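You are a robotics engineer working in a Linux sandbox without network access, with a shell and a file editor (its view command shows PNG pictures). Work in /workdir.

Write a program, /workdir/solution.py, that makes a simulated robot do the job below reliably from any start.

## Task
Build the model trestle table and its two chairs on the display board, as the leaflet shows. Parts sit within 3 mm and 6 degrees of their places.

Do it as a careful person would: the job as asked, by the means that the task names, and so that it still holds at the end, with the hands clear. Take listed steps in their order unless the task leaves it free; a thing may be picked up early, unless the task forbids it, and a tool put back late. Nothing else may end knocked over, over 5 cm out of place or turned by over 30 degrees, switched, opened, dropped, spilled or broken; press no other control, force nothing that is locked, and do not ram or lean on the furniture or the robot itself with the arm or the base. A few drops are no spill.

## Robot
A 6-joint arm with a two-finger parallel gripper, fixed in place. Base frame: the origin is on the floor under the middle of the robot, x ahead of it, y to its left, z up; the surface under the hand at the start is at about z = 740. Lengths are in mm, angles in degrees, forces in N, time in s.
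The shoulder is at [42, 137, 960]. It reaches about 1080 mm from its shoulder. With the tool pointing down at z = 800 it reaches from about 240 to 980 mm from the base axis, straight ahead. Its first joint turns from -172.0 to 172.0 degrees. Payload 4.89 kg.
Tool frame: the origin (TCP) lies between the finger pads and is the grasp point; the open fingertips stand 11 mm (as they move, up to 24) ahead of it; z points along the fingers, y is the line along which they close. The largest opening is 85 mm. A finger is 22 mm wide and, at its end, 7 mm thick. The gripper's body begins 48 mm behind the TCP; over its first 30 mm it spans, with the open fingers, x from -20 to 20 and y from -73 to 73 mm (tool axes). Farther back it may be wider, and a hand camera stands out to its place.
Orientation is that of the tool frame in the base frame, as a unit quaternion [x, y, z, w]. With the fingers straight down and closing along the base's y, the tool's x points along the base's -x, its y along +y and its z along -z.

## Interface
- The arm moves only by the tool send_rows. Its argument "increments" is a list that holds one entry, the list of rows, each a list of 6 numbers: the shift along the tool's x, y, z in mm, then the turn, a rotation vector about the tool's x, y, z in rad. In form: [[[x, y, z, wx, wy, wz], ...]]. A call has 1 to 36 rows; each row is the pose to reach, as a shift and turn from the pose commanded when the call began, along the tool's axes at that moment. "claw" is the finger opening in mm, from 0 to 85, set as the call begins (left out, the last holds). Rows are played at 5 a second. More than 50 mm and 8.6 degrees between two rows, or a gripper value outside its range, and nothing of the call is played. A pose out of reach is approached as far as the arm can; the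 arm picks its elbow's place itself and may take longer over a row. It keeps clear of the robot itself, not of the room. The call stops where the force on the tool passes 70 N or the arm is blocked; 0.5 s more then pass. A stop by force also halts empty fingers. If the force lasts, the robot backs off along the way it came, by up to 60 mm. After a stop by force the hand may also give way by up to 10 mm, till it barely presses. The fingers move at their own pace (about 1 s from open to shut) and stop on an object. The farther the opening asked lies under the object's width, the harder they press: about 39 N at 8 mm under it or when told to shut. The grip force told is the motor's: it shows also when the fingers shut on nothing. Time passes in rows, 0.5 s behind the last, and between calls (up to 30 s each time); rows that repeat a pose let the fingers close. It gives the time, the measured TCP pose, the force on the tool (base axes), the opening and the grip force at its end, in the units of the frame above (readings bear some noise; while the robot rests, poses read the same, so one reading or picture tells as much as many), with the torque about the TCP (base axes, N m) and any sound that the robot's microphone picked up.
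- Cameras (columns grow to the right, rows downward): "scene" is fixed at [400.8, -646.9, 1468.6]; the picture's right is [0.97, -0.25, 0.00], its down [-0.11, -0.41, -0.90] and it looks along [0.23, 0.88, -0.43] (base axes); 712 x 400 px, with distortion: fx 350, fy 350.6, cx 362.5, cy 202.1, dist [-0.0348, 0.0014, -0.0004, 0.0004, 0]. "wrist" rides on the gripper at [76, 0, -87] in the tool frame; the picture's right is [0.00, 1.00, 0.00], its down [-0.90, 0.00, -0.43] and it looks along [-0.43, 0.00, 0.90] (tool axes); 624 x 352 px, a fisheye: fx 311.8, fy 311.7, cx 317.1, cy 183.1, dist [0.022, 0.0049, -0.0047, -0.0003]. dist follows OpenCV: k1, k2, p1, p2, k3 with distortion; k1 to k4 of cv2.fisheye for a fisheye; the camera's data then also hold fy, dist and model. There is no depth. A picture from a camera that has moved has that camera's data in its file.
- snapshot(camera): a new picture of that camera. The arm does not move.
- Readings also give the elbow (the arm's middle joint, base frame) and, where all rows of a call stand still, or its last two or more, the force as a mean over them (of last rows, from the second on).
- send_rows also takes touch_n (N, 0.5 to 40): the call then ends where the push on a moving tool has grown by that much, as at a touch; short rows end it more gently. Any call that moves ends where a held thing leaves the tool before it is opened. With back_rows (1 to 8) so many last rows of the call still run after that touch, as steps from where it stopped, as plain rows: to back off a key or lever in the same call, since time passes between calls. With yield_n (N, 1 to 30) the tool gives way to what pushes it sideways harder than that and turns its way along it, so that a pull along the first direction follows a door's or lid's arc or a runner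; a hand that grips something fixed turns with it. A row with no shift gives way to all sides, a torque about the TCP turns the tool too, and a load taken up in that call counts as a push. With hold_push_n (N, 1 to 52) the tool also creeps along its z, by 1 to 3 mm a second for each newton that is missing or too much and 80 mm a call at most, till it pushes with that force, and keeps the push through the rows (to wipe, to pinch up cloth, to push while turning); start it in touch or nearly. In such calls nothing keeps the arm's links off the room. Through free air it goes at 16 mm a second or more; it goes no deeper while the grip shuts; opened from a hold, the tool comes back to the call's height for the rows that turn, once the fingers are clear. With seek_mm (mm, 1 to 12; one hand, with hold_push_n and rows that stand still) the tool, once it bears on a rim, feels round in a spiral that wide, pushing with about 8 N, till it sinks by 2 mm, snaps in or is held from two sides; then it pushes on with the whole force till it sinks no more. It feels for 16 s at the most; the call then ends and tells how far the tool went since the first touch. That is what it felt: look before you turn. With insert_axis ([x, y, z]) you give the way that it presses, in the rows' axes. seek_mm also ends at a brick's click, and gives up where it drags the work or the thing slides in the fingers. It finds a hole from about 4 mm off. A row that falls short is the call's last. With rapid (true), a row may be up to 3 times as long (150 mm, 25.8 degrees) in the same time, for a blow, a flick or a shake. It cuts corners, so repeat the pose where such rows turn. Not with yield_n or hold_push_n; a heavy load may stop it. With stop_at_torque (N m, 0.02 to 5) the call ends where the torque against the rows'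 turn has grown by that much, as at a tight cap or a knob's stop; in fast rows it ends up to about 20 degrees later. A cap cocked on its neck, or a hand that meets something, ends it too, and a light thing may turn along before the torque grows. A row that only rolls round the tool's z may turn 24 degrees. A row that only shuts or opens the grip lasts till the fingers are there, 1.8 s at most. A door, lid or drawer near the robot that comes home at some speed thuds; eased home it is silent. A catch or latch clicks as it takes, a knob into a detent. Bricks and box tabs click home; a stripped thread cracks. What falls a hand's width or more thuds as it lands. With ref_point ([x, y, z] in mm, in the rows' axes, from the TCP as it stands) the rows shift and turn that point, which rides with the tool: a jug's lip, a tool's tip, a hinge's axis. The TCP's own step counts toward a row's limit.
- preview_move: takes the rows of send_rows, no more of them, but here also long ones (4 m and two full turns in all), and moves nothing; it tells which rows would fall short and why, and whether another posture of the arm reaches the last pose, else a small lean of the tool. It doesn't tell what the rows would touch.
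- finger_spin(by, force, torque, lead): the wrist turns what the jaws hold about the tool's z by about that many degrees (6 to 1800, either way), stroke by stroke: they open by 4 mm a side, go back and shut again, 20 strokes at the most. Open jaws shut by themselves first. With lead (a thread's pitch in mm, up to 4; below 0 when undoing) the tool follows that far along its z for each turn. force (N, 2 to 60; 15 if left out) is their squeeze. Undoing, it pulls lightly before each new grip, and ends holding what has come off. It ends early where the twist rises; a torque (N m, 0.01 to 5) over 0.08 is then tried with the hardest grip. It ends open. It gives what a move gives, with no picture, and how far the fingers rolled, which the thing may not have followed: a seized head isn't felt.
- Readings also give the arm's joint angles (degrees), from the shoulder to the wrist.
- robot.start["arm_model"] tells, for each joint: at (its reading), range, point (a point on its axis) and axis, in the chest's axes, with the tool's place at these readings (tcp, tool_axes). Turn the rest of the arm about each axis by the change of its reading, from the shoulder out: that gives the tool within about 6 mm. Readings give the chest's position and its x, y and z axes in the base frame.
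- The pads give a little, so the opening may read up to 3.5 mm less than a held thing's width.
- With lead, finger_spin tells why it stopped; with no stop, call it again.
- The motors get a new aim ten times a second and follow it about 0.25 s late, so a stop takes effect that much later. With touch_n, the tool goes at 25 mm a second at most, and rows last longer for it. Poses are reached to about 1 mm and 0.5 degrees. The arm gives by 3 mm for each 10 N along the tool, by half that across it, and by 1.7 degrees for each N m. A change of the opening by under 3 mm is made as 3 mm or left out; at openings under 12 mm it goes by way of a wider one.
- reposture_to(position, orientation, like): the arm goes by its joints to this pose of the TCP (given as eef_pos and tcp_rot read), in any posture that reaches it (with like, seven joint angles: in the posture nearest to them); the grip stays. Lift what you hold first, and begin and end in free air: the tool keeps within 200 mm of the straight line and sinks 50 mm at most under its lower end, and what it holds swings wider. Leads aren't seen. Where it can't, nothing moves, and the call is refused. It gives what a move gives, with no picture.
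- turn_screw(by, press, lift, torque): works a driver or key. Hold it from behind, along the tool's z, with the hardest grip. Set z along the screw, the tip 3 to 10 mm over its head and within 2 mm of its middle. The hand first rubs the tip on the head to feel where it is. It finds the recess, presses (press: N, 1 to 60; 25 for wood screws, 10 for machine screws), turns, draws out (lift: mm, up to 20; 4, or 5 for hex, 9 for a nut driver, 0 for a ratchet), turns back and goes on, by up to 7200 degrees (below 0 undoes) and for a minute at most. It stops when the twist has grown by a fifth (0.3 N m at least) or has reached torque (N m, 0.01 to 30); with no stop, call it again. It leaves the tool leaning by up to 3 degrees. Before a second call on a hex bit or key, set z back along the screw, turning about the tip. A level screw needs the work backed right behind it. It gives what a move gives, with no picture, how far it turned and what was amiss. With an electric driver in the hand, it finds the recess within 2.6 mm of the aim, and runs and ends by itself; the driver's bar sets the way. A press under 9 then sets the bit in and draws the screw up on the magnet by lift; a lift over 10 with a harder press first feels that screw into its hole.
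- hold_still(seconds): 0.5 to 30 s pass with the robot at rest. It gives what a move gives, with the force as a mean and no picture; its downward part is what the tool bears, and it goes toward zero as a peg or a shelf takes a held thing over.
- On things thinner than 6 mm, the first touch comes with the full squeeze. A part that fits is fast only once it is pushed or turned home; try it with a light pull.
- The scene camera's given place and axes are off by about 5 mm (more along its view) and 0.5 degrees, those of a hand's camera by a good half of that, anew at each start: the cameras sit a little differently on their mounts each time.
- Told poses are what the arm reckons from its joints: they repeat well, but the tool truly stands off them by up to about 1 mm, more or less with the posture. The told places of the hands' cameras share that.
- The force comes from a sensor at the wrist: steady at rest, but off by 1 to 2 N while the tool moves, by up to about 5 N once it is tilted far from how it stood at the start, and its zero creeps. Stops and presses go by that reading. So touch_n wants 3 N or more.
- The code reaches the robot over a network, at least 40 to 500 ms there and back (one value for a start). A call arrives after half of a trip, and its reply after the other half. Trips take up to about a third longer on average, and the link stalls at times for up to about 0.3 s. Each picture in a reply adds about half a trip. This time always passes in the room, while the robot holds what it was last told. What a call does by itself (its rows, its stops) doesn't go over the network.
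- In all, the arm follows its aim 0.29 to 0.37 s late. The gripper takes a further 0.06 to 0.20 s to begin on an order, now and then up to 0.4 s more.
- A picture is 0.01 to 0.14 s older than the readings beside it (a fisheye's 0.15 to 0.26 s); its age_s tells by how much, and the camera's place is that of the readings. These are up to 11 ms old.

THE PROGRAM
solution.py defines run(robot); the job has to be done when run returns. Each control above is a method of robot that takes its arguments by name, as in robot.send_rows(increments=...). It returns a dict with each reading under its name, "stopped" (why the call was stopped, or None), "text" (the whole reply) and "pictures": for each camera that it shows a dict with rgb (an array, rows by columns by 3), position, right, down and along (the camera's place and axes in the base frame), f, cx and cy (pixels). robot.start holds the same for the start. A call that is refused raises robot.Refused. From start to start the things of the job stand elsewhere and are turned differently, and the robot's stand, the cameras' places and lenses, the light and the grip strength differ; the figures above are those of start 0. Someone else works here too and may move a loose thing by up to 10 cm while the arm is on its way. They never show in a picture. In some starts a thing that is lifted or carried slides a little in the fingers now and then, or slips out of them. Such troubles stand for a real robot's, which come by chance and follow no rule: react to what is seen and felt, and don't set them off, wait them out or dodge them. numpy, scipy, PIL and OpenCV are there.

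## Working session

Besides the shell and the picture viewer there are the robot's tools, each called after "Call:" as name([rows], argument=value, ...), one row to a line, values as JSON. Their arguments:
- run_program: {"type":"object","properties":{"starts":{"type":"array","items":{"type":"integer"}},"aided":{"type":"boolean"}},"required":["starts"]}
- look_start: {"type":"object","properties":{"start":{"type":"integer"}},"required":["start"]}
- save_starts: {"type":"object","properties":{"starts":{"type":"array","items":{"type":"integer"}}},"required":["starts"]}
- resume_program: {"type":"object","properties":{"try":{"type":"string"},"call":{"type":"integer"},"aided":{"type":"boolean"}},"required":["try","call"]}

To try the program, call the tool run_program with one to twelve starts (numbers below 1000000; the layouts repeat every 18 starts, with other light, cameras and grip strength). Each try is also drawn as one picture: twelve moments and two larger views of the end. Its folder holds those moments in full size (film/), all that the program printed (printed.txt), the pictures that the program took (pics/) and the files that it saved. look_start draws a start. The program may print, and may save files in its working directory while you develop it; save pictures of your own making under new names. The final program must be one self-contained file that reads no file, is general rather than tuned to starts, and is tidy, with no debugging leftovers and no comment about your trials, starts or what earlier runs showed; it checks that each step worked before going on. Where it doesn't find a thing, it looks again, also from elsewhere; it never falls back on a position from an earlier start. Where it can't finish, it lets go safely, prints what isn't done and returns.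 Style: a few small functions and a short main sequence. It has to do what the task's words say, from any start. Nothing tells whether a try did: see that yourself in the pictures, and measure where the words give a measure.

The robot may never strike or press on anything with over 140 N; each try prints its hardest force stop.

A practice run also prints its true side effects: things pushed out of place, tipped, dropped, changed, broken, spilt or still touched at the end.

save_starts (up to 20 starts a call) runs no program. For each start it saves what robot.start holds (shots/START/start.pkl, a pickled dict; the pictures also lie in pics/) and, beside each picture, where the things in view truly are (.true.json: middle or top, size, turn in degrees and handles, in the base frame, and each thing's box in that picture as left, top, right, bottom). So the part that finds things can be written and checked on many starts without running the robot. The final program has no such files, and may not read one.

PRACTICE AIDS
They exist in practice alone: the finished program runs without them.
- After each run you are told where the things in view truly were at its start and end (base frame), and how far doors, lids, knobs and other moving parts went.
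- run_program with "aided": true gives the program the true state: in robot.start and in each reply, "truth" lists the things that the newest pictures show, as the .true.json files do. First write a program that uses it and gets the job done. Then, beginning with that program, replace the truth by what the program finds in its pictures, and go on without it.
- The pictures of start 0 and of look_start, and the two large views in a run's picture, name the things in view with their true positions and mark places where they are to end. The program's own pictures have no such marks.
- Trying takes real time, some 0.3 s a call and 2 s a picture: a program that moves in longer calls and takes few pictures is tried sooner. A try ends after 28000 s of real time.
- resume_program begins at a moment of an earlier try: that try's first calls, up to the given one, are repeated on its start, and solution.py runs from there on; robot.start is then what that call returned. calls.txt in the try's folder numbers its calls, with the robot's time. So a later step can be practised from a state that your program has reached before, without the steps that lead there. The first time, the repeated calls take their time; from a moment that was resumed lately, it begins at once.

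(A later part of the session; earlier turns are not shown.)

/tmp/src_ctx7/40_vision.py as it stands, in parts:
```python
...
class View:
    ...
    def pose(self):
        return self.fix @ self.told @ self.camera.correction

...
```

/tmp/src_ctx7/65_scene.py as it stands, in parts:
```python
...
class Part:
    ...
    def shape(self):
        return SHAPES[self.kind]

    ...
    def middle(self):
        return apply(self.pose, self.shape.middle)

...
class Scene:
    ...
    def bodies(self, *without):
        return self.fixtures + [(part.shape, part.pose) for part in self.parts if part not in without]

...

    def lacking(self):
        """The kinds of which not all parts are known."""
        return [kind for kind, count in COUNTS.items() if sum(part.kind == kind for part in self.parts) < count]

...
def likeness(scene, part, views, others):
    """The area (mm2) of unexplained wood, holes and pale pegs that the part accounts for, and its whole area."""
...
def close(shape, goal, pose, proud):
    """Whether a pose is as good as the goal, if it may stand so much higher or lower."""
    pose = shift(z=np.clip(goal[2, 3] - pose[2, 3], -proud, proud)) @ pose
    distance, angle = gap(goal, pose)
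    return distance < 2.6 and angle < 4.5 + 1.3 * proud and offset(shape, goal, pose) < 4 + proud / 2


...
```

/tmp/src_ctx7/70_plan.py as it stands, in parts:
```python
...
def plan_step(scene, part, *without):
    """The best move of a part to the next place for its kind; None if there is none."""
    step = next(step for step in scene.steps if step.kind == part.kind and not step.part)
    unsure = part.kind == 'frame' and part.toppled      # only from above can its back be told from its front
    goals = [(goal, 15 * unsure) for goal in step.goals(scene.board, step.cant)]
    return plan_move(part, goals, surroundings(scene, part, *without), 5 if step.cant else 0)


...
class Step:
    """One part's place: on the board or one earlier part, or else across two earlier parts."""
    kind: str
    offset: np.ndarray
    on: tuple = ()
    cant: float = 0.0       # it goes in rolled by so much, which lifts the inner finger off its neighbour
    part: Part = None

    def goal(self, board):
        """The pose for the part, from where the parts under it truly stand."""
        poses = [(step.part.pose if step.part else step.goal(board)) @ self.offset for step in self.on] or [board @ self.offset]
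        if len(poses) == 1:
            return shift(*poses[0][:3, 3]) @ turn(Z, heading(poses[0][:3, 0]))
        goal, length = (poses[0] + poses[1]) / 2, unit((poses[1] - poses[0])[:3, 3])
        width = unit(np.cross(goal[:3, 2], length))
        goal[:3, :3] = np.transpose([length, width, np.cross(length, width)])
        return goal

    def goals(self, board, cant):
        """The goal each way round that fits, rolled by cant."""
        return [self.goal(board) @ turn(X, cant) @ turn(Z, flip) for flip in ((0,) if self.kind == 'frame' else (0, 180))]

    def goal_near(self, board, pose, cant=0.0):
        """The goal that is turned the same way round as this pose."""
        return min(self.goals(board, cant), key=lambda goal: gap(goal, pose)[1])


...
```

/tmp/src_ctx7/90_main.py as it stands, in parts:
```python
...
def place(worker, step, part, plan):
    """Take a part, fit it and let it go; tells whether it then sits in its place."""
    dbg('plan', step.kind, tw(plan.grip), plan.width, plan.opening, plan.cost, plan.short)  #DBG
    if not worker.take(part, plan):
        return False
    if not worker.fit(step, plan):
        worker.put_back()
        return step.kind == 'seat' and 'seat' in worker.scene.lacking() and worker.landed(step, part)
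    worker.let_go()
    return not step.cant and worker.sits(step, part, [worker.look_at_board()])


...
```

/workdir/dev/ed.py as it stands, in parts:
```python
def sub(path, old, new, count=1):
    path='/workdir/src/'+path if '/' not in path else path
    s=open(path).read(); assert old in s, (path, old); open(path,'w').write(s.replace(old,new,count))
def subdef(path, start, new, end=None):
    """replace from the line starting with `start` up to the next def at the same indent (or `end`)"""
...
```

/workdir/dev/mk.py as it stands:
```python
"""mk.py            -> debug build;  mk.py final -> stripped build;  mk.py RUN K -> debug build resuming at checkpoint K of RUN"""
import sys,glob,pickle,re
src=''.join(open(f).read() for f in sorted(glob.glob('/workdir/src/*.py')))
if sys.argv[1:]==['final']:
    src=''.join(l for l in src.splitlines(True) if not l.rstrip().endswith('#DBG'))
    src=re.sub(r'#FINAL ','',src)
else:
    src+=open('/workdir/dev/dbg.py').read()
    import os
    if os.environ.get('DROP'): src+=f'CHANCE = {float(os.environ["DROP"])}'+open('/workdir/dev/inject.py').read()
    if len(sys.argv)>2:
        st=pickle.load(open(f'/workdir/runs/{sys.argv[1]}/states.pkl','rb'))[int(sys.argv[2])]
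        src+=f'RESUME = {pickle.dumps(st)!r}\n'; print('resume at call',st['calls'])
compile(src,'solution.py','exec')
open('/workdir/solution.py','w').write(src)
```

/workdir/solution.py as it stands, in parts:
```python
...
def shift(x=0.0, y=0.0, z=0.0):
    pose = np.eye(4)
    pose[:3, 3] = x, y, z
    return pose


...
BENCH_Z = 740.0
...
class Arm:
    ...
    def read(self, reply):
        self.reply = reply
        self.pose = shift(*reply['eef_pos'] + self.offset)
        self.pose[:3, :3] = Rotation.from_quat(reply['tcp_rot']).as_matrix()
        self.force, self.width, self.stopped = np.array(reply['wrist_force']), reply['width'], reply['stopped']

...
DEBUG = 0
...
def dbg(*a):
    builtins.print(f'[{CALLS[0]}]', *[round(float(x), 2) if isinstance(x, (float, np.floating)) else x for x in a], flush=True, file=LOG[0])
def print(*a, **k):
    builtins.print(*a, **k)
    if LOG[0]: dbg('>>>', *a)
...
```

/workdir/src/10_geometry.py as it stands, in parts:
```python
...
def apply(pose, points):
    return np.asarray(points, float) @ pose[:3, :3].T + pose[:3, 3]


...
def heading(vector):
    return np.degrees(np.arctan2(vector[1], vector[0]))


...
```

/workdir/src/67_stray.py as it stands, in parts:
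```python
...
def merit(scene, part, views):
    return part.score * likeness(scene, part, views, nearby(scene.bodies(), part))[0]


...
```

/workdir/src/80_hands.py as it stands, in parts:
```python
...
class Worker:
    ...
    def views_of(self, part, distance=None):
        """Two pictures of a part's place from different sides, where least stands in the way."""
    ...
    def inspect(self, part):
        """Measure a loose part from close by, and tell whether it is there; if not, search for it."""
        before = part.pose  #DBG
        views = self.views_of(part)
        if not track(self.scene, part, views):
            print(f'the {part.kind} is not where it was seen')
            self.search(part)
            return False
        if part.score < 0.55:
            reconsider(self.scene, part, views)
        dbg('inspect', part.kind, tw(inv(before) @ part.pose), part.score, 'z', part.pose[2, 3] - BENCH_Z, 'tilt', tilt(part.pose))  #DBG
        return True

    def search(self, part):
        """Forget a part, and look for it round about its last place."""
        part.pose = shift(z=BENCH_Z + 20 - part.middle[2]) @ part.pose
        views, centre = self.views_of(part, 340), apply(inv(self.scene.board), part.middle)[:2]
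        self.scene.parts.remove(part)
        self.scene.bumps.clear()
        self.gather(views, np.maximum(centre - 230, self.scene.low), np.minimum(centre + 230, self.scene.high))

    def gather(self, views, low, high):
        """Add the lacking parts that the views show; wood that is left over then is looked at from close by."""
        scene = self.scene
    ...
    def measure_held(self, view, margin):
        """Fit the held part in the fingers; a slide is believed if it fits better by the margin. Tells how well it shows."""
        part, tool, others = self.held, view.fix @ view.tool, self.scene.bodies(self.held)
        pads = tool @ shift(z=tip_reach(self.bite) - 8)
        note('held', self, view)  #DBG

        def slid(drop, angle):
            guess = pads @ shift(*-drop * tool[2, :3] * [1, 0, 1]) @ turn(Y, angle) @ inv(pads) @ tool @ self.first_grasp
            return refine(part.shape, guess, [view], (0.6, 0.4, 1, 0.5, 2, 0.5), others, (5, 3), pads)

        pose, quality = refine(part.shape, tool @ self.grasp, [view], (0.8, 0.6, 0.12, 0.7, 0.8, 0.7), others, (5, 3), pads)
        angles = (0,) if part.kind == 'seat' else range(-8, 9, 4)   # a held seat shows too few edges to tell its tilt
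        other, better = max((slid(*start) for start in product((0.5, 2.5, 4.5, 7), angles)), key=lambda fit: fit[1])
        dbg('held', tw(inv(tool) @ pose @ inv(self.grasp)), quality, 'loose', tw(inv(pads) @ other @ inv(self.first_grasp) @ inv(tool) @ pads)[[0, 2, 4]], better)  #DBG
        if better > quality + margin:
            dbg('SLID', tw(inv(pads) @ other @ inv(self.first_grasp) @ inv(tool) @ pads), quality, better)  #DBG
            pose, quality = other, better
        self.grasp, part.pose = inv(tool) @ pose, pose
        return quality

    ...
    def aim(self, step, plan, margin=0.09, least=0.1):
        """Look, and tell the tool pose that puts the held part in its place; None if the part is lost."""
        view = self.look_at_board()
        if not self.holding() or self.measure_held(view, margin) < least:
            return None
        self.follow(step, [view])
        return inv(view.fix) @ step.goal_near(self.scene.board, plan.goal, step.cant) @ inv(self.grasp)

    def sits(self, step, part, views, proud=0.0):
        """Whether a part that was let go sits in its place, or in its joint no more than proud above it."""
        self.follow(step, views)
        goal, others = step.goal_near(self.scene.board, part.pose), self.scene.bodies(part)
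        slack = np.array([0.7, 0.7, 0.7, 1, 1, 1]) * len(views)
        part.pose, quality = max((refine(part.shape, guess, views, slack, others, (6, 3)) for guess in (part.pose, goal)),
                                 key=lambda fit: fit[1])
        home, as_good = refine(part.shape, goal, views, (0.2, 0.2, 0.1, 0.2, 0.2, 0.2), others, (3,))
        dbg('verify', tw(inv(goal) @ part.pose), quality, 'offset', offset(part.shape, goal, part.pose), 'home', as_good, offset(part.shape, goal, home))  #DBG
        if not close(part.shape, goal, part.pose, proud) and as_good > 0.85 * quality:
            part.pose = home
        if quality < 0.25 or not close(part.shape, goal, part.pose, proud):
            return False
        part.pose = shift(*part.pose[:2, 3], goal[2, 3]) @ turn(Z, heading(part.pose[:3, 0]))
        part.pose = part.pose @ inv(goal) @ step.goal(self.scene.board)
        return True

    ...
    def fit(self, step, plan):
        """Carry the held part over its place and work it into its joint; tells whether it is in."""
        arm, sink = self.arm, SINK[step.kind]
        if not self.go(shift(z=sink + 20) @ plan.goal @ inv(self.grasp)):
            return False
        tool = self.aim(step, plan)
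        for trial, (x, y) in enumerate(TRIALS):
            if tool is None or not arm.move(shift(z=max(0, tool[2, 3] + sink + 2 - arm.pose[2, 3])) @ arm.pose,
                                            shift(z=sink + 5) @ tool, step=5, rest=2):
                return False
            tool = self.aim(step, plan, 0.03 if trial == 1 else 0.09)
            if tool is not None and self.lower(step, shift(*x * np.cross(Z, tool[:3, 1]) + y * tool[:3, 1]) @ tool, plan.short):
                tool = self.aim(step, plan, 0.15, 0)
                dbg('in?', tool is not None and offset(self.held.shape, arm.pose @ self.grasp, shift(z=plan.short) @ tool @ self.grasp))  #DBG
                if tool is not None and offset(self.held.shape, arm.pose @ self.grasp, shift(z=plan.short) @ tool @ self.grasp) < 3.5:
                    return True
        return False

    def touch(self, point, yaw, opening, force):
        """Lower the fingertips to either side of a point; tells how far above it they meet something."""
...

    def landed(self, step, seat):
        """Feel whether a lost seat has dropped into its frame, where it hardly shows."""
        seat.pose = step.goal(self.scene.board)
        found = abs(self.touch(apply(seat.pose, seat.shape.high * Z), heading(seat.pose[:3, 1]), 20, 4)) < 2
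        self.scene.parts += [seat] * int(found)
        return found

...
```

```bash
cd /workdir && for f in runs/020_*/log.txt runs/018_*/log.txt; do awk '/=== step 20/{p=1} p&&/verify/{sub(/.*\] /,""); printf "%s ", $1} END{print ""}' $f; done | grep -v '^$'; cat > /tmp/e.py <<'EOF'
import sys; sys.path.insert(0,'/workdir/dev')
from ed import *
sub('80_hands.py','product((0.5, 2.5, 4.5, 7), angles)','product((0.5, 2.5, 4.5, 7, 10), angles)')
sub('80_hands.py','if quality < 0.25 or not close(',"if quality < (0.3 if part.kind == 'seat' else 0.36) or not close(")
subdef('80_hands.py','def landed(','''    def landed(self, step, part):
        """Whether a lost part has dropped into its place; a seat hardly shows in its frame, and is felt for."""
        scene, part.pose = self.scene, step.goal(self.scene.board)
        if part.kind == 'seat':
            found = abs(self.touch(apply(part.pose, part.shape.high * Z), heading(part.pose[:3, 1]), 20, 4)) < 2
        else:
            views = self.views_of(part)
            found = self.sits(step, part, views, 5 if step.cant else 0) and merit(scene, part, views) > 0
        scene.parts += [part] * int(found)
        return found
''')
sub('90_main.py',"return step.kind == 'seat' and 'seat' in worker.scene.lacking() and worker.landed(step, part)","return step.kind in worker.scene.lacking() and worker.landed(step, part)")
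sub('80_hands.py',"""        tool = self.aim(step, plan)
        for trial""","""        step.attempts += 1
        tool = self.aim(step, plan, least=0.35 if step.attempts == 1 else 0.1)
        for trial""")
sub('70_plan.py',"""    part: Part = None

    def goal(""","""    part: Part = None
    attempts: int = 0

    def goal(""")
EOF
python /tmp/e.py; grep -E "INJECT|>>>" runs/024_start64/log.txt | cut -c1-100 | tail -8;  grep -E "INJECT|>>>" runs/024_start65/log.txt | cut -c1-100 | tail -8
```

```text
0.62 0.74 0.6 0.54 0.8 0.77 0.86 
0.75 0.74 0.6 0.65 0.84 0.79 0.89 
0.66 0.71 0.66 0.59 0.78 0.7 0.81 
0.72 0.76 0.64 0.61 0.82 0.81 0.87 
0.74 0.66 0.51 0.58 0.72 0.72 0.81 
0.65 0.68 0.6 0.57 0.8 0.79 0.86 
0.74 0.69 0.64 0.67 0.83 0.83 0.88 
0.78 0.77 0.64 0.58 0.83 0.8 0.84 
0.67 0.73 0.55 0.52 0.74 0.75 0.84 
0.74 0.74 0.62 0.67 0.8 0.82 0.88 
0.66 0.8 0.54 0.49 0.72 0.67 0.82 
0.57 0.63 0.62 0.67 0.61 0.69 0.77 
0.64 0.73 0.66 0.63 0.78 0.71 0.78 
0.77 0.78 0.66 0.72 0.82 0.8 0.88 
0.57 0.76 0.59 0.54 0.79 0.75 0.82 
0.77 0.78 0.67 0.33 0.84 0.82 0.89 
0.72 0.74 0.6 0.65 0.7 0.73 0.8 
0.72 0.74 0.52 0.25 0.78 0.79 0.85 
0.69 0.73 0.58 0.65 0.83 0.81 0.87 
[644] >>> the upper has slipped from the fingers
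[653] >>> the upper is not where it was seen
[728] INJECT at [608.32 401.95 864.39]
[732] >>> the upper has slipped from the fingers
[741] >>> the upper is not where it was seen
[807] >>> the upper is not where it was seen
[898] >>> stopped: no upper was found
[899] >>> not built in: upper, bearer, bearer, plank, plank, plank
[378] >>> the splat is not between the fingers
[608] INJECT at [343.4  620.04 861.05]
[612] >>> the stretcher has slipped from the fingers
[669] INJECT at [505.01 506.35 866.32]
[673] >>> the upper has slipped from the fingers
[682] >>> the upper is not where it was seen
[789] >>> stopped: no upper was found
[790] >>> not built in: upper, bearer, bearer, plank, plank, plank
```

```bash
cd /workdir && for f in runs/020_*/log.txt runs/018_*/log.txt; do awk -v f=$f '/=== step 20/{p=1} p&&/verify/{l=$0; sub(/.*\] /,""); if ($1<0.4) print f, l}' $f; done; sed -n '/\[669\]/,/\[69[0-9]\]/p' runs/024_start65/log.txt | cut -c1-150 | head -20
```

```text
runs/018_start27/log.txt [483] verify [ 0.34 -0.8  -0.44  0.76 -0.12  0.88] 0.33 offset 1.62 home 0.2 0.07
runs/018_start32/log.txt [451] verify [ 0.69 -1.07 -0.36  0.64 -0.23  0.53] 0.25 offset 1.75 home 0.13 0.06
[669] fix [ 0.07  0.06  0.26  0.02 -0.01  0.01] 0.7
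[669] held [-0.1  -0.04 -0.01  0.01 -0.03 -0.02] 0.57 loose [ 0.01 -0.16  0.01] 0.6
[669] under lower [-0.02 -0.13 -0.    0.   -0.    0.05] 0.59 tilt 0.0
[669] INJECT at [505.01 506.35 866.32]
[671] set down [-108.36 -108.7   -88.28    0.17    0.04   59.61] dropped lost
[673] >>> the upper has slipped from the fingers
[676] fix [ 0.01  0.01 -0.05  0.01 -0.    0.01] 0.67
[678] fix [-0.04  0.23 -0.13 -0.02 -0.02 -0.  ] 0.66
[682] >>> the upper is not where it was seen
[688] fix [-0.12 -0.28  0.16  0.02 -0.01  0.01] 0.69
[690] fix [-0.01  0.14 -0.13 -0.01 -0.02  0.01] 0.68
```

```bash
cd /workdir && cat > /tmp/e.py <<'EOF'
import sys; sys.path.insert(0,'/workdir/dev')
from ed import *
subdef('80_hands.py','def landed(','''    def landed(self, part):
        """Whether a part that was lost near its place has dropped into it; a seat hardly shows there, and is felt for."""
        scene, step = self.scene, self.scene.next_step(part.kind)
        twin = Part(part.kind, step.goal(scene.board))
        if np.linalg.norm((twin.middle - part.middle)[:2]) > 80 or not all(under.part for under in step.on):
            return False
        if part.kind == 'seat':
            found = abs(self.touch(apply(twin.pose, twin.shape.high * Z), heading(twin.pose[:3, 1]), 20, 4)) < 2
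        else:
            views = self.views_of(twin)
            found = self.sits(step, twin, views, 5 if step.cant else 0) and likeness(scene, twin, views, scene.bodies())[0] > 0
        dbg('landed', found)  #DBG
        scene.parts += [twin] * int(found)
        return found
''')
subdef('80_hands.py','def search(','''    def search(self, part):
        """Forget a part, and look for it round about its last place."""
        scene = self.scene
        scene.parts.remove(part)
        scene.bumps.clear()
        if not self.landed(part):
            part.pose = shift(z=BENCH_Z + 20 - part.middle[2]) @ part.pose
            centre = apply(inv(scene.board), part.middle)[:2]
            self.gather(self.views_of(part, 340), np.maximum(centre - 230, scene.low), np.minimum(centre + 230, scene.high))
''')
sub('90_main.py',"return step.kind in worker.scene.lacking() and worker.landed(step, part)","return False")
sub('65_scene.py',"""    def lacking(self):""","""    def next_step(self, kind):
        return next(step for step in self.steps if step.kind == kind and not step.part)

    def lacking(self):""")
sub('70_plan.py',"step = next(step for step in scene.steps if step.kind == part.kind and not step.part)","step = scene.next_step(part.kind)")
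EOF
python /tmp/e.py; DROP=0.2 python dev/mk.py; python -c "import ast;ast.parse(open('solution.py').read())"
```

```text
(no output)
```

Call:
run_program(starts=[58,62,63,64,65,70])

```text
start 58: the program ran to its end; ended at 2699 s after 1114 calls; force stops 0; side effects: none; picture: runs/025_start58/film.png
truly, at the start (base frame, mm): table foot middle [474.0, -283.0, 750.0], turned -45.0 degrees; lower arch middle [872.0, -433.0, 766.0], turned 49.0 degrees; upper arch middle [389.0, -546.0, 759.0], turned -177.0 degrees; table bearer middle [692.0, -24.0, 748.0], turned 120.0 degrees; chair frame middle [660.0, -647.0, 769.0], turned 179.0 degrees; chair splat middle [692.0, -489.0, 776.0], turned -135.0 degrees; crest rail middle [542.0, -354.0, 748.0], turned -20.0 degrees; leather seat middle [426.0, -584.0, 747.0], turned 57.0 degrees; table foot middle [371.0, -385.0, 750.0], turned -45.0 degrees; lower arch middle [571.0, -194.0, 766.0], turned 154.0 degrees; upper arch middle [466.0, -590.0, 761.0], turned -123.0 degrees; table bearer middle [684.0, -174.0, 760.0], turned 141.0 degrees; chair frame middle [555.0, -609.0, 769.0], turned 46.0 degrees; chair splat middle [624.0, -557.0, 776.0], turned -135.0 degrees; crest rail middle [536.0, -427.0, 748.0], turned 105.0 degrees; leather seat middle [393.0, -475.0, 747.0], turned -43.0 degrees
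truly, at the end (base frame, mm): table foot middle [719.0, -292.0, 764.0], turned 45.0 degrees; lower arch middle [719.0, -292.0, 792.0], turned -135.0 degrees; chair frame middle [809.0, -353.0, 777.0], turned -135.0 degrees; chair splat middle [906.0, -287.0, 830.0], turned -135.0 degrees; crest rail middle [906.0, -287.0, 864.0], turned 45.0 degrees; leather seat middle [806.0, -350.0, 809.0], turned 44.0 degrees; table foot middle [830.0, -182.0, 764.0], turned 45.0 degrees; lower arch middle [830.0, -182.0, 792.0], turned -135.0 degrees; table bearer middle [719.0, -292.0, 843.0], turned 45.0 degrees; chair frame middle [892.0, -272.0, 777.0], turned -135.0 degrees; chair splat middle [824.0, -369.0, 830.0], turned -136.0 degrees; crest rail middle [824.0, -368.0, 864.0], turned -136.0 degrees; leather seat middle [888.0, -269.0, 809.0], turned 45.0 degrees; table stretcher middle [774.0, -237.0, 800.0], turned -135.0 degrees; table plank middle [775.0, -237.0, 848.0], turned -135.0 degrees; table plank middle [807.0, -269.0, 848.0], turned -135.0 degrees
the frame has slipped from the fingers
the seat has slipped from the fingers
the fingers met something beside the seat
the seat is not between the fingers
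the fingers met something beside the seat
the seat is not between the fingers
the splat is not where it was seen
the crest has slipped from the fingers
the lower has slipped from the fingers
the lower has slipped from the fingers
the upper is not where it was seen
the table and both chairs are built

start 62: the program ran to its end; ended at 1348 s after 592 calls; force stops 0; side effects: none; picture: runs/025_start62/film.png
truly, at the start (base frame, mm): table foot middle [473.0, 312.0, 750.0], turned -120.0 degrees; lower arch middle [779.0, 601.0, 766.0], turned -136.0 degrees; upper arch middle [789.0, 212.0, 759.0], turned -101.0 degrees; table bearer middle [397.0, 445.0, 760.0], turned 61.0 degrees; chair frame middle [669.0, 383.0, 769.0], turned 155.0 degrees; chair splat middle [790.0, 488.0, 776.0], turned -49.0 degrees; crest rail middle [603.0, 231.0, 748.0], turned 140.0 degrees; leather seat middle [636.0, 314.0, 747.0], turned -45.0 degrees; table foot middle [689.0, 172.0, 750.0], turned -101.0 degrees; lower arch middle [533.0, 357.0, 766.0], turned -15.0 degrees; upper arch middle [908.0, 298.0, 760.0], turned 106.0 degrees; table bearer middle [251.0, 524.0, 748.0], turned -134.0 degrees; chair frame middle [751.0, 316.0, 769.0], turned -32.0 degrees; chair splat middle [853.0, 416.0, 776.0], turned -49.0 degrees; crest rail middle [576.0, 279.0, 748.0], turned 47.0 degrees; leather seat middle [858.0, 295.0, 747.0], turned -138.0 degrees
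truly, at the end (base frame, mm): table foot middle [575.0, 507.0, 764.0], turned -45.0 degrees; lower arch middle [575.0, 508.0, 792.0], turned 135.0 degrees; chair frame middle [637.0, 597.0, 777.0], turned -45.0 degrees; chair splat middle [570.0, 694.0, 830.0], turned -45.0 degrees; crest rail middle [651.0, 612.0, 864.0], turned 135.0 degrees; leather seat middle [552.0, 676.0, 809.0], turned -45.0 degrees; table foot middle [465.0, 618.0, 764.0], turned -45.0 degrees; lower arch middle [465.0, 618.0, 792.0], turned -45.0 degrees; table bearer middle [576.0, 508.0, 843.0], turned 135.0 degrees; chair frame middle [555.0, 679.0, 777.0], turned -45.0 degrees; chair splat middle [651.0, 612.0, 830.0], turned -45.0 degrees; crest rail middle [570.0, 694.0, 864.0], turned 135.0 degrees; leather seat middle [634.0, 594.0, 809.0], turned -45.0 degrees; table stretcher middle [520.0, 563.0, 800.0], turned 135.0 degrees; table plank middle [520.0, 563.0, 848.0], turned 135.0 degrees; table plank middle [552.0, 595.0, 848.0], turned 135.0 degrees
the foot has slipped from the fingers
the lower has slipped from the fingers
the upper is not where it was seen
the upper has slipped from the fingers
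the bearer is not between the fingers
the table and both chairs are built

start 63: the program ran to its end; ended at 2480 s after 976 calls; force stops 0; side effects: none; picture: runs/025_start63/film.png
truly, at the start (base frame, mm): table foot middle [529.0, 296.0, 750.0], turned -125.0 degrees; lower arch middle [613.0, 314.0, 766.0], turned -151.0 degrees; upper arch middle [916.0, 462.0, 759.0], turned 172.0 degrees; table bearer middle [395.0, 378.0, 748.0], turned -133.0 degrees; chair frame middle [687.0, 339.0, 769.0], turned -42.0 degrees; chair splat middle [790.0, 459.0, 776.0], turned -32.0 degrees; crest rail middle [722.0, 608.0, 748.0], turned -64.0 degrees; leather seat middle [904.0, 575.0, 747.0], turned -163.0 degrees; table foot middle [829.0, 75.0, 750.0], turned -166.0 degrees; lower arch middle [686.0, 201.0, 766.0], turned 153.0 degrees; upper arch middle [955.0, 355.0, 759.0], turned 8.0 degrees; table bearer middle [437.0, 397.0, 760.0], turned 51.0 degrees; chair frame middle [808.0, 205.0, 769.0], turned 86.0 degrees; chair splat middle [871.0, 408.0, 776.0], turned -32.0 degrees; crest rail middle [722.0, 266.0, 748.0], turned -11.0 degrees; leather seat middle [919.0, 211.0, 747.0], turned 115.0 degrees
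truly, at the end (base frame, mm): table foot middle [500.0, 582.0, 764.0], turned -45.0 degrees; lower arch middle [611.0, 472.0, 792.0], turned -45.0 degrees; table bearer middle [612.0, 473.0, 843.0], turned -45.0 degrees; chair frame middle [590.0, 644.0, 777.0], turned -45.0 degrees; chair splat middle [605.0, 658.0, 830.0], turned -45.0 degrees; crest rail middle [605.0, 658.0, 864.0], turned -45.0 degrees; leather seat middle [669.0, 559.0, 809.0], turned 135.0 degrees; table foot middle [611.0, 472.0, 764.0], turned -45.0 degrees; lower arch middle [501.0, 582.0, 792.0], turned 135.0 degrees; chair frame middle [672.0, 562.0, 777.0], turned -45.0 degrees; chair splat middle [687.0, 577.0, 830.0], turned -45.0 degrees; crest rail middle [686.0, 576.0, 864.0], turned -45.0 degrees; leather seat middle [588.0, 640.0, 809.0], turned 135.0 degrees; table stretcher middle [556.0, 528.0, 800.0], turned 135.0 degrees; table plank middle [524.0, 495.0, 848.0], turned 135.0 degrees; table plank middle [589.0, 560.0, 848.0], turned 135.0 degrees
the seat has slipped from the fingers
the splat has slipped from the fingers
the splat was not gripped as planned
the crest has slipped from the fingers
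the crest has slipped from the fingers
the stretcher has slipped from the fingers
the upper has slipped from the fingers
the upper has slipped from the fingers
the plank has slipped from the fingers
the plank has slipped from the fingers
the table and both chairs are built

start 64: the program ran to its end; ended at 1713 s after 698 calls; force stops 0; side effects: none; picture: runs/025_start64/film.png
truly, at the start (base frame, mm): table foot middle [575.0, 183.0, 750.0], turned -132.0 degrees; lower arch middle [754.0, 129.0, 766.0], turned -158.0 degrees; upper arch middle [825.0, 46.0, 759.0], turned -112.0 degrees; table bearer middle [443.0, 336.0, 760.0], turned 45.0 degrees; chair frame middle [901.0, 400.0, 769.0], turned -126.0 degrees; chair splat middle [780.0, 389.0, 776.0], turned -42.0 degrees; crest rail middle [788.0, 551.0, 748.0], turned -27.0 degrees; leather seat middle [835.0, 138.0, 747.0], turned -62.0 degrees; table foot middle [684.0, 97.0, 750.0], turned 53.0 degrees; lower arch middle [916.0, 206.0, 766.0], turned -146.0 degrees; upper arch middle [848.0, 95.0, 760.0], turned -142.0 degrees; table bearer middle [366.0, 334.0, 748.0], turned -130.0 degrees; chair frame middle [634.0, 242.0, 769.0], turned 117.0 degrees; chair splat middle [851.0, 325.0, 776.0], turned -42.0 degrees; crest rail middle [765.0, 217.0, 748.0], turned 62.0 degrees; leather seat middle [981.0, 316.0, 747.0], turned -72.0 degrees
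truly, at the end (base frame, mm): table foot middle [610.0, 401.0, 764.0], turned -45.0 degrees; lower arch middle [610.0, 401.0, 792.0], turned -45.0 degrees; chair frame middle [672.0, 491.0, 777.0], turned -45.0 degrees; chair splat middle [605.0, 588.0, 830.0], turned -45.0 degrees; crest rail middle [687.0, 506.0, 864.0], turned -45.0 degrees; leather seat middle [587.0, 570.0, 809.0], turned -45.0 degrees; table foot middle [500.0, 511.0, 764.0], turned 135.0 degrees; lower arch middle [499.0, 511.0, 792.0], turned -45.0 degrees; table bearer middle [610.0, 402.0, 843.0], turned -44.0 degrees; chair frame middle [590.0, 573.0, 777.0], turned -45.0 degrees; chair splat middle [687.0, 506.0, 830.0], turned -45.0 degrees; crest rail middle [605.0, 587.0, 864.0], turned 135.0 degrees; leather seat middle [669.0, 488.0, 809.0], turned -45.0 degrees; table stretcher middle [554.0, 456.0, 800.0], turned 135.0 degrees; table plank middle [587.0, 489.0, 848.0], turned 135.0 degrees; table plank middle [523.0, 423.0, 848.0], turned 135.0 degrees
the splat has slipped from the fingers
the crest has slipped from the fingers
the foot has slipped from the fingers
the upper is not where it was seen
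the bearer has slipped from the fingers
the bearer is not where it was seen
the plank has slipped from the fingers
the table and both chairs are built

start 65: the program ran to its end; ended at 3012 s after 1079 calls; force stops 0; side effects: none; picture: runs/025_start65/film.png
truly, at the start (base frame, mm): table foot middle [467.0, 268.0, 750.0], turned 54.0 degrees; lower arch middle [507.0, 310.0, 766.0], turned -136.0 degrees; upper arch middle [424.0, 376.0, 759.0], turned 14.0 degrees; table bearer middle [241.0, 549.0, 748.0], turned 77.0 degrees; chair frame middle [677.0, 275.0, 769.0], turned -52.0 degrees; chair splat middle [684.0, 484.0, 776.0], turned -11.0 degrees; crest rail middle [859.0, 238.0, 748.0], turned -35.0 degrees; leather seat middle [680.0, 94.0, 747.0], turned 29.0 degrees; table foot middle [591.0, 167.0, 750.0], turned -112.0 degrees; lower arch middle [540.0, 383.0, 766.0], turned -128.0 degrees; upper arch middle [728.0, 147.0, 759.0], turned 40.0 degrees; table bearer middle [600.0, 663.0, 748.0], turned -120.0 degrees; chair frame middle [613.0, 338.0, 769.0], turned 134.0 degrees; chair splat middle [778.0, 465.0, 776.0], turned -11.0 degrees; crest rail middle [359.0, 357.0, 748.0], turned 5.0 degrees; leather seat middle [867.0, 513.0, 747.0], turned -142.0 degrees
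truly, at the end (base frame, mm): table foot middle [503.0, 509.0, 764.0], turned 135.0 degrees; lower arch middle [393.0, 619.0, 792.0], turned -45.0 degrees; upper arch middle [394.0, 619.0, 824.0], turned -45.0 degrees; table bearer middle [241.0, 549.0, 748.0], turned 77.0 degrees; chair frame middle [483.0, 680.0, 777.0], turned -46.0 degrees; chair splat middle [498.0, 695.0, 830.0], turned -46.0 degrees; crest rail middle [498.0, 695.0, 864.0], turned -46.0 degrees; leather seat middle [481.0, 677.0, 809.0], turned 134.0 degrees; table foot middle [393.0, 619.0, 764.0], turned -45.0 degrees; lower arch middle [503.0, 508.0, 792.0], turned 135.0 degrees; upper arch middle [415.0, 596.0, 802.0], turned -46.0 degrees; table bearer middle [600.0, 663.0, 748.0], turned -120.0 degrees; chair frame middle [564.0, 598.0, 777.0], turned -45.0 degrees; chair splat middle [579.0, 612.0, 830.0], turned -46.0 degrees; crest rail middle [579.0, 612.0, 864.0], turned -45.0 degrees; leather seat middle [561.0, 595.0, 809.0], turned 135.0 degrees
the foot has slipped from the fingers
the lower has slipped from the fingers
the lower was not gripped as planned
the lower is not where it was seen
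the upper has slipped from the fingers
no way was found to move the upper aside
no way was found to move the upper aside
no way was found to move the upper aside
no way was found to move the upper aside
no way was found to move the upper aside
no way was found to move the upper aside
no way was found to move the upper aside
no way was found to move the upper aside
no way was found to move the upper aside
no way was found to move the upper aside
no way was found to move the upper aside
no way was found to move the upper aside
no way was found to move the upper aside
no way was found to move the upper aside
no way was found to move the upper aside
stopped: the upper could not be fitted
not built in: upper, bearer, bearer, plank, plank, plank

start 70: the program ran to its end; ended at 1333 s after 617 calls; force stops 0; side effects: none; picture: runs/025_start70/film.png
truly, at the start (base frame, mm): table foot middle [543.0, 167.0, 750.0], turned 53.0 degrees; lower arch middle [553.0, 252.0, 766.0], turned 30.0 degrees; upper arch middle [659.0, 372.0, 759.0], turned -60.0 degrees; table bearer middle [400.0, 222.0, 748.0], turned 33.0 degrees; chair frame middle [619.0, 290.0, 769.0], turned -49.0 degrees; chair splat middle [737.0, 373.0, 776.0], turned -45.0 degrees; crest rail middle [444.0, 254.0, 748.0], turned 151.0 degrees; leather seat middle [859.0, 375.0, 747.0], turned -3.0 degrees; table foot middle [696.0, 21.0, 750.0], turned -18.0 degrees; lower arch middle [711.0, 506.0, 766.0], turned -94.0 degrees; upper arch middle [786.0, 401.0, 759.0], turned -28.0 degrees; table bearer middle [387.0, 356.0, 760.0], turned 43.0 degrees; chair frame middle [713.0, 212.0, 769.0], turned 46.0 degrees; chair splat middle [805.0, 305.0, 776.0], turned -45.0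 degrees; crest rail middle [830.0, 129.0, 748.0], turned -17.0 degrees; leather seat middle [652.0, 142.0, 747.0], turned 112.0 degrees
truly, at the end (base frame, mm): table foot middle [429.0, 512.0, 764.0], turned 135.0 degrees; table bearer middle [540.0, 401.0, 843.0], turned 135.0 degrees; chair frame middle [519.0, 573.0, 777.0], turned -45.0 degrees; chair splat middle [534.0, 588.0, 830.0], turned -45.0 degrees; crest rail middle [535.0, 588.0, 864.0], turned 135.0 degrees; leather seat middle [516.0, 570.0, 809.0], turned -45.0 degrees; chair frame middle [601.0, 491.0, 777.0], turned -45.0 degrees; chair splat middle [616.0, 505.0, 830.0], turned -45.0 degrees; crest rail middle [616.0, 505.0, 864.0], turned -45.0 degrees; leather seat middle [598.0, 488.0, 809.0], turned 135.0 degrees; table plank middle [485.0, 456.0, 848.0], turned 135.0 degrees; table plank middle [517.0, 489.0, 848.0], turned 135.0 degrees; table plank middle [453.0, 423.0, 848.0], turned 135.0 degrees; display board middle [507.0, 479.0, 751.0], turned -45.0 degrees; short batten rest middle [369.0, 340.0, 746.0], turned -47.0 degrees; parts block middle [749.0, 318.0, 749.0], turned -45.0 degrees
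the stretcher has slipped from the fingers
the fingers met something beside the upper
the upper has slipped from the fingers
the table and both chairs are built
```

```bash
cd /workdir; grep -E "INJECT|>>>|stray|inspect upper|landed" runs/025_start65/log.txt | cut -c1-150 | sed -n '8,20p'; ls runs/025_start65/film | tail -3
```

```text
[389] landed False
[481] inspect upper [-0.19 -0.39 -0.52 -0.24  0.7  -0.34] 0.7 z 0.1 tilt 0.0
[488] INJECT at [417.51 585.31 865.48]
[492] >>> the upper has slipped from the fingers
[497] landed False
[505] stray [277.07 740.79 746.24] 30 upper [293.85 757.71 758.49] 83.22 0.16 False
[509] inspect upper [-0.84  0.28 -1.08  0.65  1.33 -0.31] 0.71 z 0.1 tilt 0.0
[551] inspect upper [-0.64  0.11 -0.06 -0.33 -0.13 -0.05] 0.67 z 0.1 tilt 0.0
[610] stray [427.15 607.93 802.28] 43 upper [414.24 609.44 811.84] 134.89 0.29 False
[614] stray [492.98 185.82 750.09] 42 upper [486.66 152.45 744.73] 156.11 0.08 False
[618] stray [422.91 272.74 830.09] 43 upper [367.07 293.96 754.37] 21.59 0.13 False
[643] stray [429.27 605.81 798.28] 43 upper [424.23 601.57 796.39] 104.74 0.41 True
[647] inspect upper [-4.84 -0.03  1.09  0.14  9.55 -0.35] 0.45 z 65.58 tilt 114.29
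09_1956s.png
10_2435s.png
11_3012s.png
```

View /workdir/runs/025_start65/film.png

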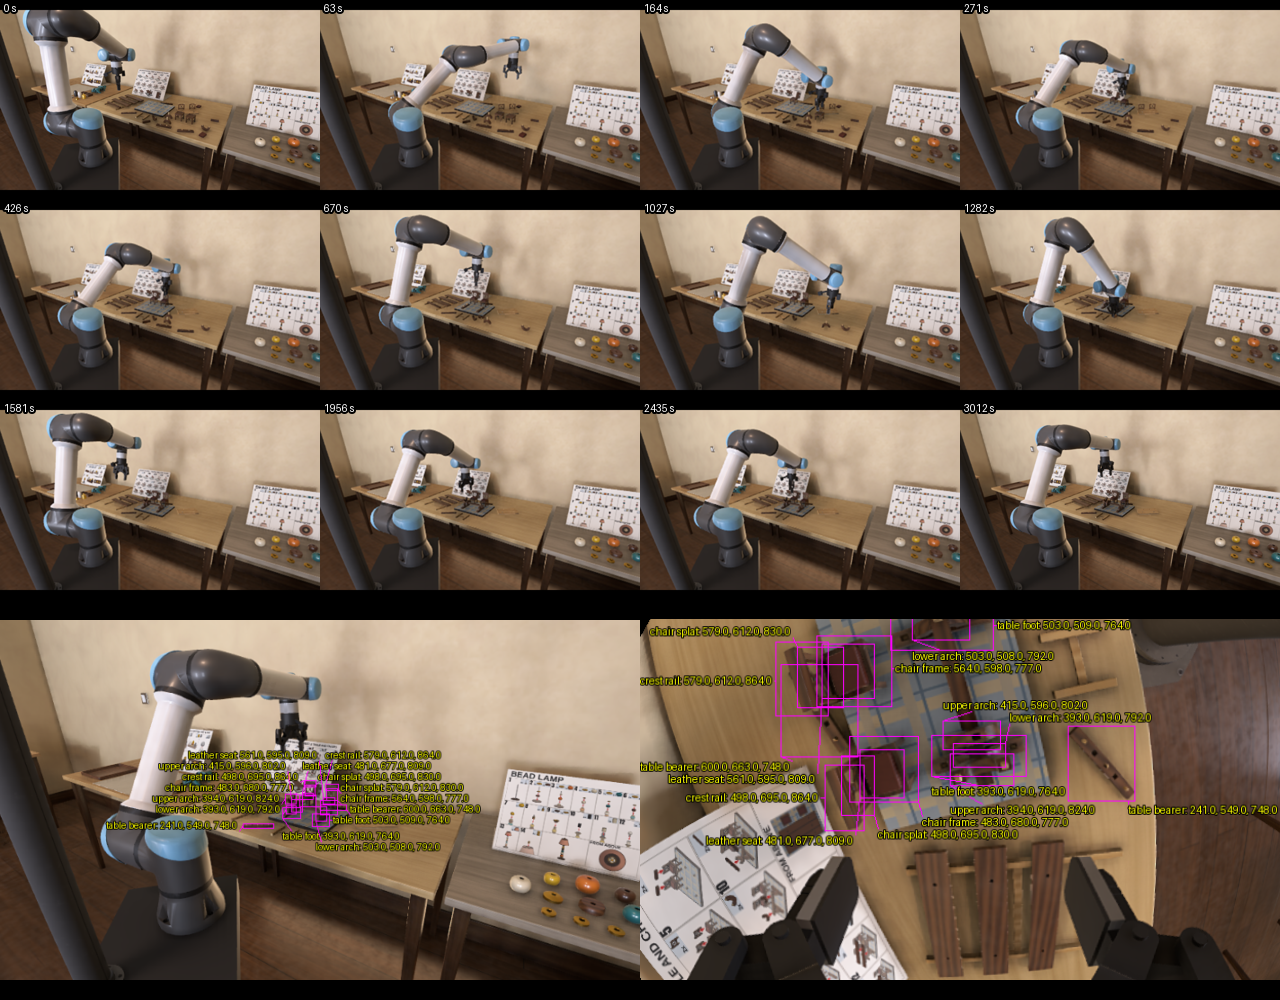

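```bash
cd /workdir && python dev/mk.py final && wc solution.py && (python -m pyflakes solution.py 2>&1 | head) ; cat > /tmp/chk.py <<'EOF'
import ast,collections,re
src=open('/workdir/solution.py').read(); t=ast.parse(src)
loads=collections.Counter()
for n in ast.walk(t):
    if isinstance(n,ast.Name) and isinstance(n.ctx,ast.Load): loads[n.id]+=1
    if isinstance(n,ast.Attribute) and isinstance(n.ctx,ast.Load): loads[n.attr]+=1
for n in ast.walk(t):
    if isinstance(n,(ast.FunctionDef,ast.ClassDef)) and not loads[n.name] and not n.name.startswith('__'): print('unused def',n.name)
    if isinstance(n,ast.Attribute) and isinstance(n.ctx,ast.Store) and not loads[n.attr]: print('unused attr',n.attr,n.lineno)
    if isinstance(n,ast.FunctionDef):
        st={m.id for m in ast.walk(n) if isinstance(m,ast.Name) and isinstance(m.ctx,ast.Store)}|{a.arg for a in n.args.args}
        ld={m.id for m in ast.walk(n) if isinstance(m,ast.Name) and isinstance(m.ctx,ast.Load)}
        u=st-ld-{'_','self'}
        if u: print('unused local',n.name,u)
        if n.end_lineno-n.lineno>24: print('long',n.name,n.end_lineno-n.lineno)
for n in t.body:
    if isinstance(n,ast.Assign):
        for m in ast.walk(n):
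            if isinstance(m,ast.Name) and isinstance(m.ctx,ast.Store) and not loads[m.id]: print('unused global',m.id)
    if isinstance(n,(ast.Import,ast.ImportFrom)):
        for a in n.names:
            if not loads[a.asname or a.name]: print('unused import',a.name)
for i,l in enumerate(src.splitlines(),1):
    if len(l)>130: print('line',i,len(l))
    if re.search(r'dbg|DBG|DEBUG|FINAL|note\(|truth',l): print('leftover',i,l)
EOF
python /tmp/chk.py
```

```text
 1746 11548 88974 solution.py
python3.13: No module named pyflakes
long tumbled 31
long build 25
unused def run
long __init__ 30
unused local look_at_board {'quality'}
line 562 132
line 1020 131
line 1171 131
line 1526 134
line 1590 134
```

```bash
cd /workdir && awk 'length>124{print FILENAME":"FNR": "length}' solution.py | wc -l; awk 'length>126{print FNR": "$0}' solution.py
```

```text
21
211:     solids = block(0, 0, 46.2, 55.4, 53.4, 7.3) + block(0, -24.4, 53.5, 55.4, 4.6, 3.5) + block(0, 20.45, 53.5, 55.4, 12.5, 3.5)
245:     return Shape(arch(0, 16.4, 29.7, 13.7, 1) + block(0, 0, 20, 20, 13.7, 9.8) + block(0, 0, 29.8, 8.2, 6.2, 22, PALE, bevel=1))
324:     'upper': [(1, (0, 0, 8), (30, 13.7, 16), 0), (0, (0, 0, 25), (59.4, 13.7, 9.4), 1), (2, (0, 0, 8.9), (20, 13.7, 17.8), 2)],
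346:                  ((3.8, 0, 22, 7.6), (5, 20, 22, 10), (7.5, 37, 24, 15), (10, 37, 39, 20), (16, 46, 39, 32), (17, 56, 39, 32))]
350:     solids += block(82, 0, -126, 44, 46, 48, HAND) + block(52, 0, -150, 50, 20, 45, HAND) + block(-45, 0, -130, 30, 46, 48, HAND)
562:     hubs = SHOULDER + wrist - np.array([(-20, 0), (40, 0), (100, -20), (100, 25), (100, 70), (100, 115), (100, 150)]) @ [link, side]
1020:     return scene.wood(view) * np.where(scene.wood(view) < 0, 1.5, 1 - 0.85 * cv2.dilate(known, np.ones((3, 3)))).astype(np.float32)
1171:                     yield Plan(grip, askew @ grip, size[axis], span, cost + 250 / (area + bonus) + abs(skew) / 4 + abs(aside) / 14)
1292:                for rotation, oddness in RESTS[part.kind] if not oddness or 45 < tilt(rotation) < min(tilt(part.pose) + 20, 100)]
1317:         poses = [(step.part.pose if step.part else step.goal(board)) @ self.offset for step in self.on] or [board @ self.offset]
1352: TRIALS = ((0, 0), (0, 0), (1.3, 0), (-1.3, 0), (0, 1.2), (0, -1.2), (2.6, 0), (-2.6, 0))   # mm off the aim, to feel for a joint
1512:         pose, quality = refine(part.shape, part.pose, [arm.look()], (1.5, 1.5, 0.1, 0.1, 0.1, 1.5), scene.bodies(part), (6, 3))
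1526:             scene.bumps += [(FINGERTIP, arm.pose @ shift(0, side * (plan.opening / 2 + 4), tip_reach(plan.opening))) for side in BOTH]
1588:             if tool is not None and self.lower(step, shift(*x * np.cross(Z, tool[:3, 1]) + y * tool[:3, 1]) @ tool, plan.short):
1590:                 if tool is not None and offset(self.held.shape, arm.pose @ self.grasp, shift(z=plan.short) @ tool @ self.grasp) < 3.5:
1613:             found = self.sits(step, twin, views, 5 if step.cant else 0) and likeness(scene, twin, views, scene.bodies())[0] > 0
```

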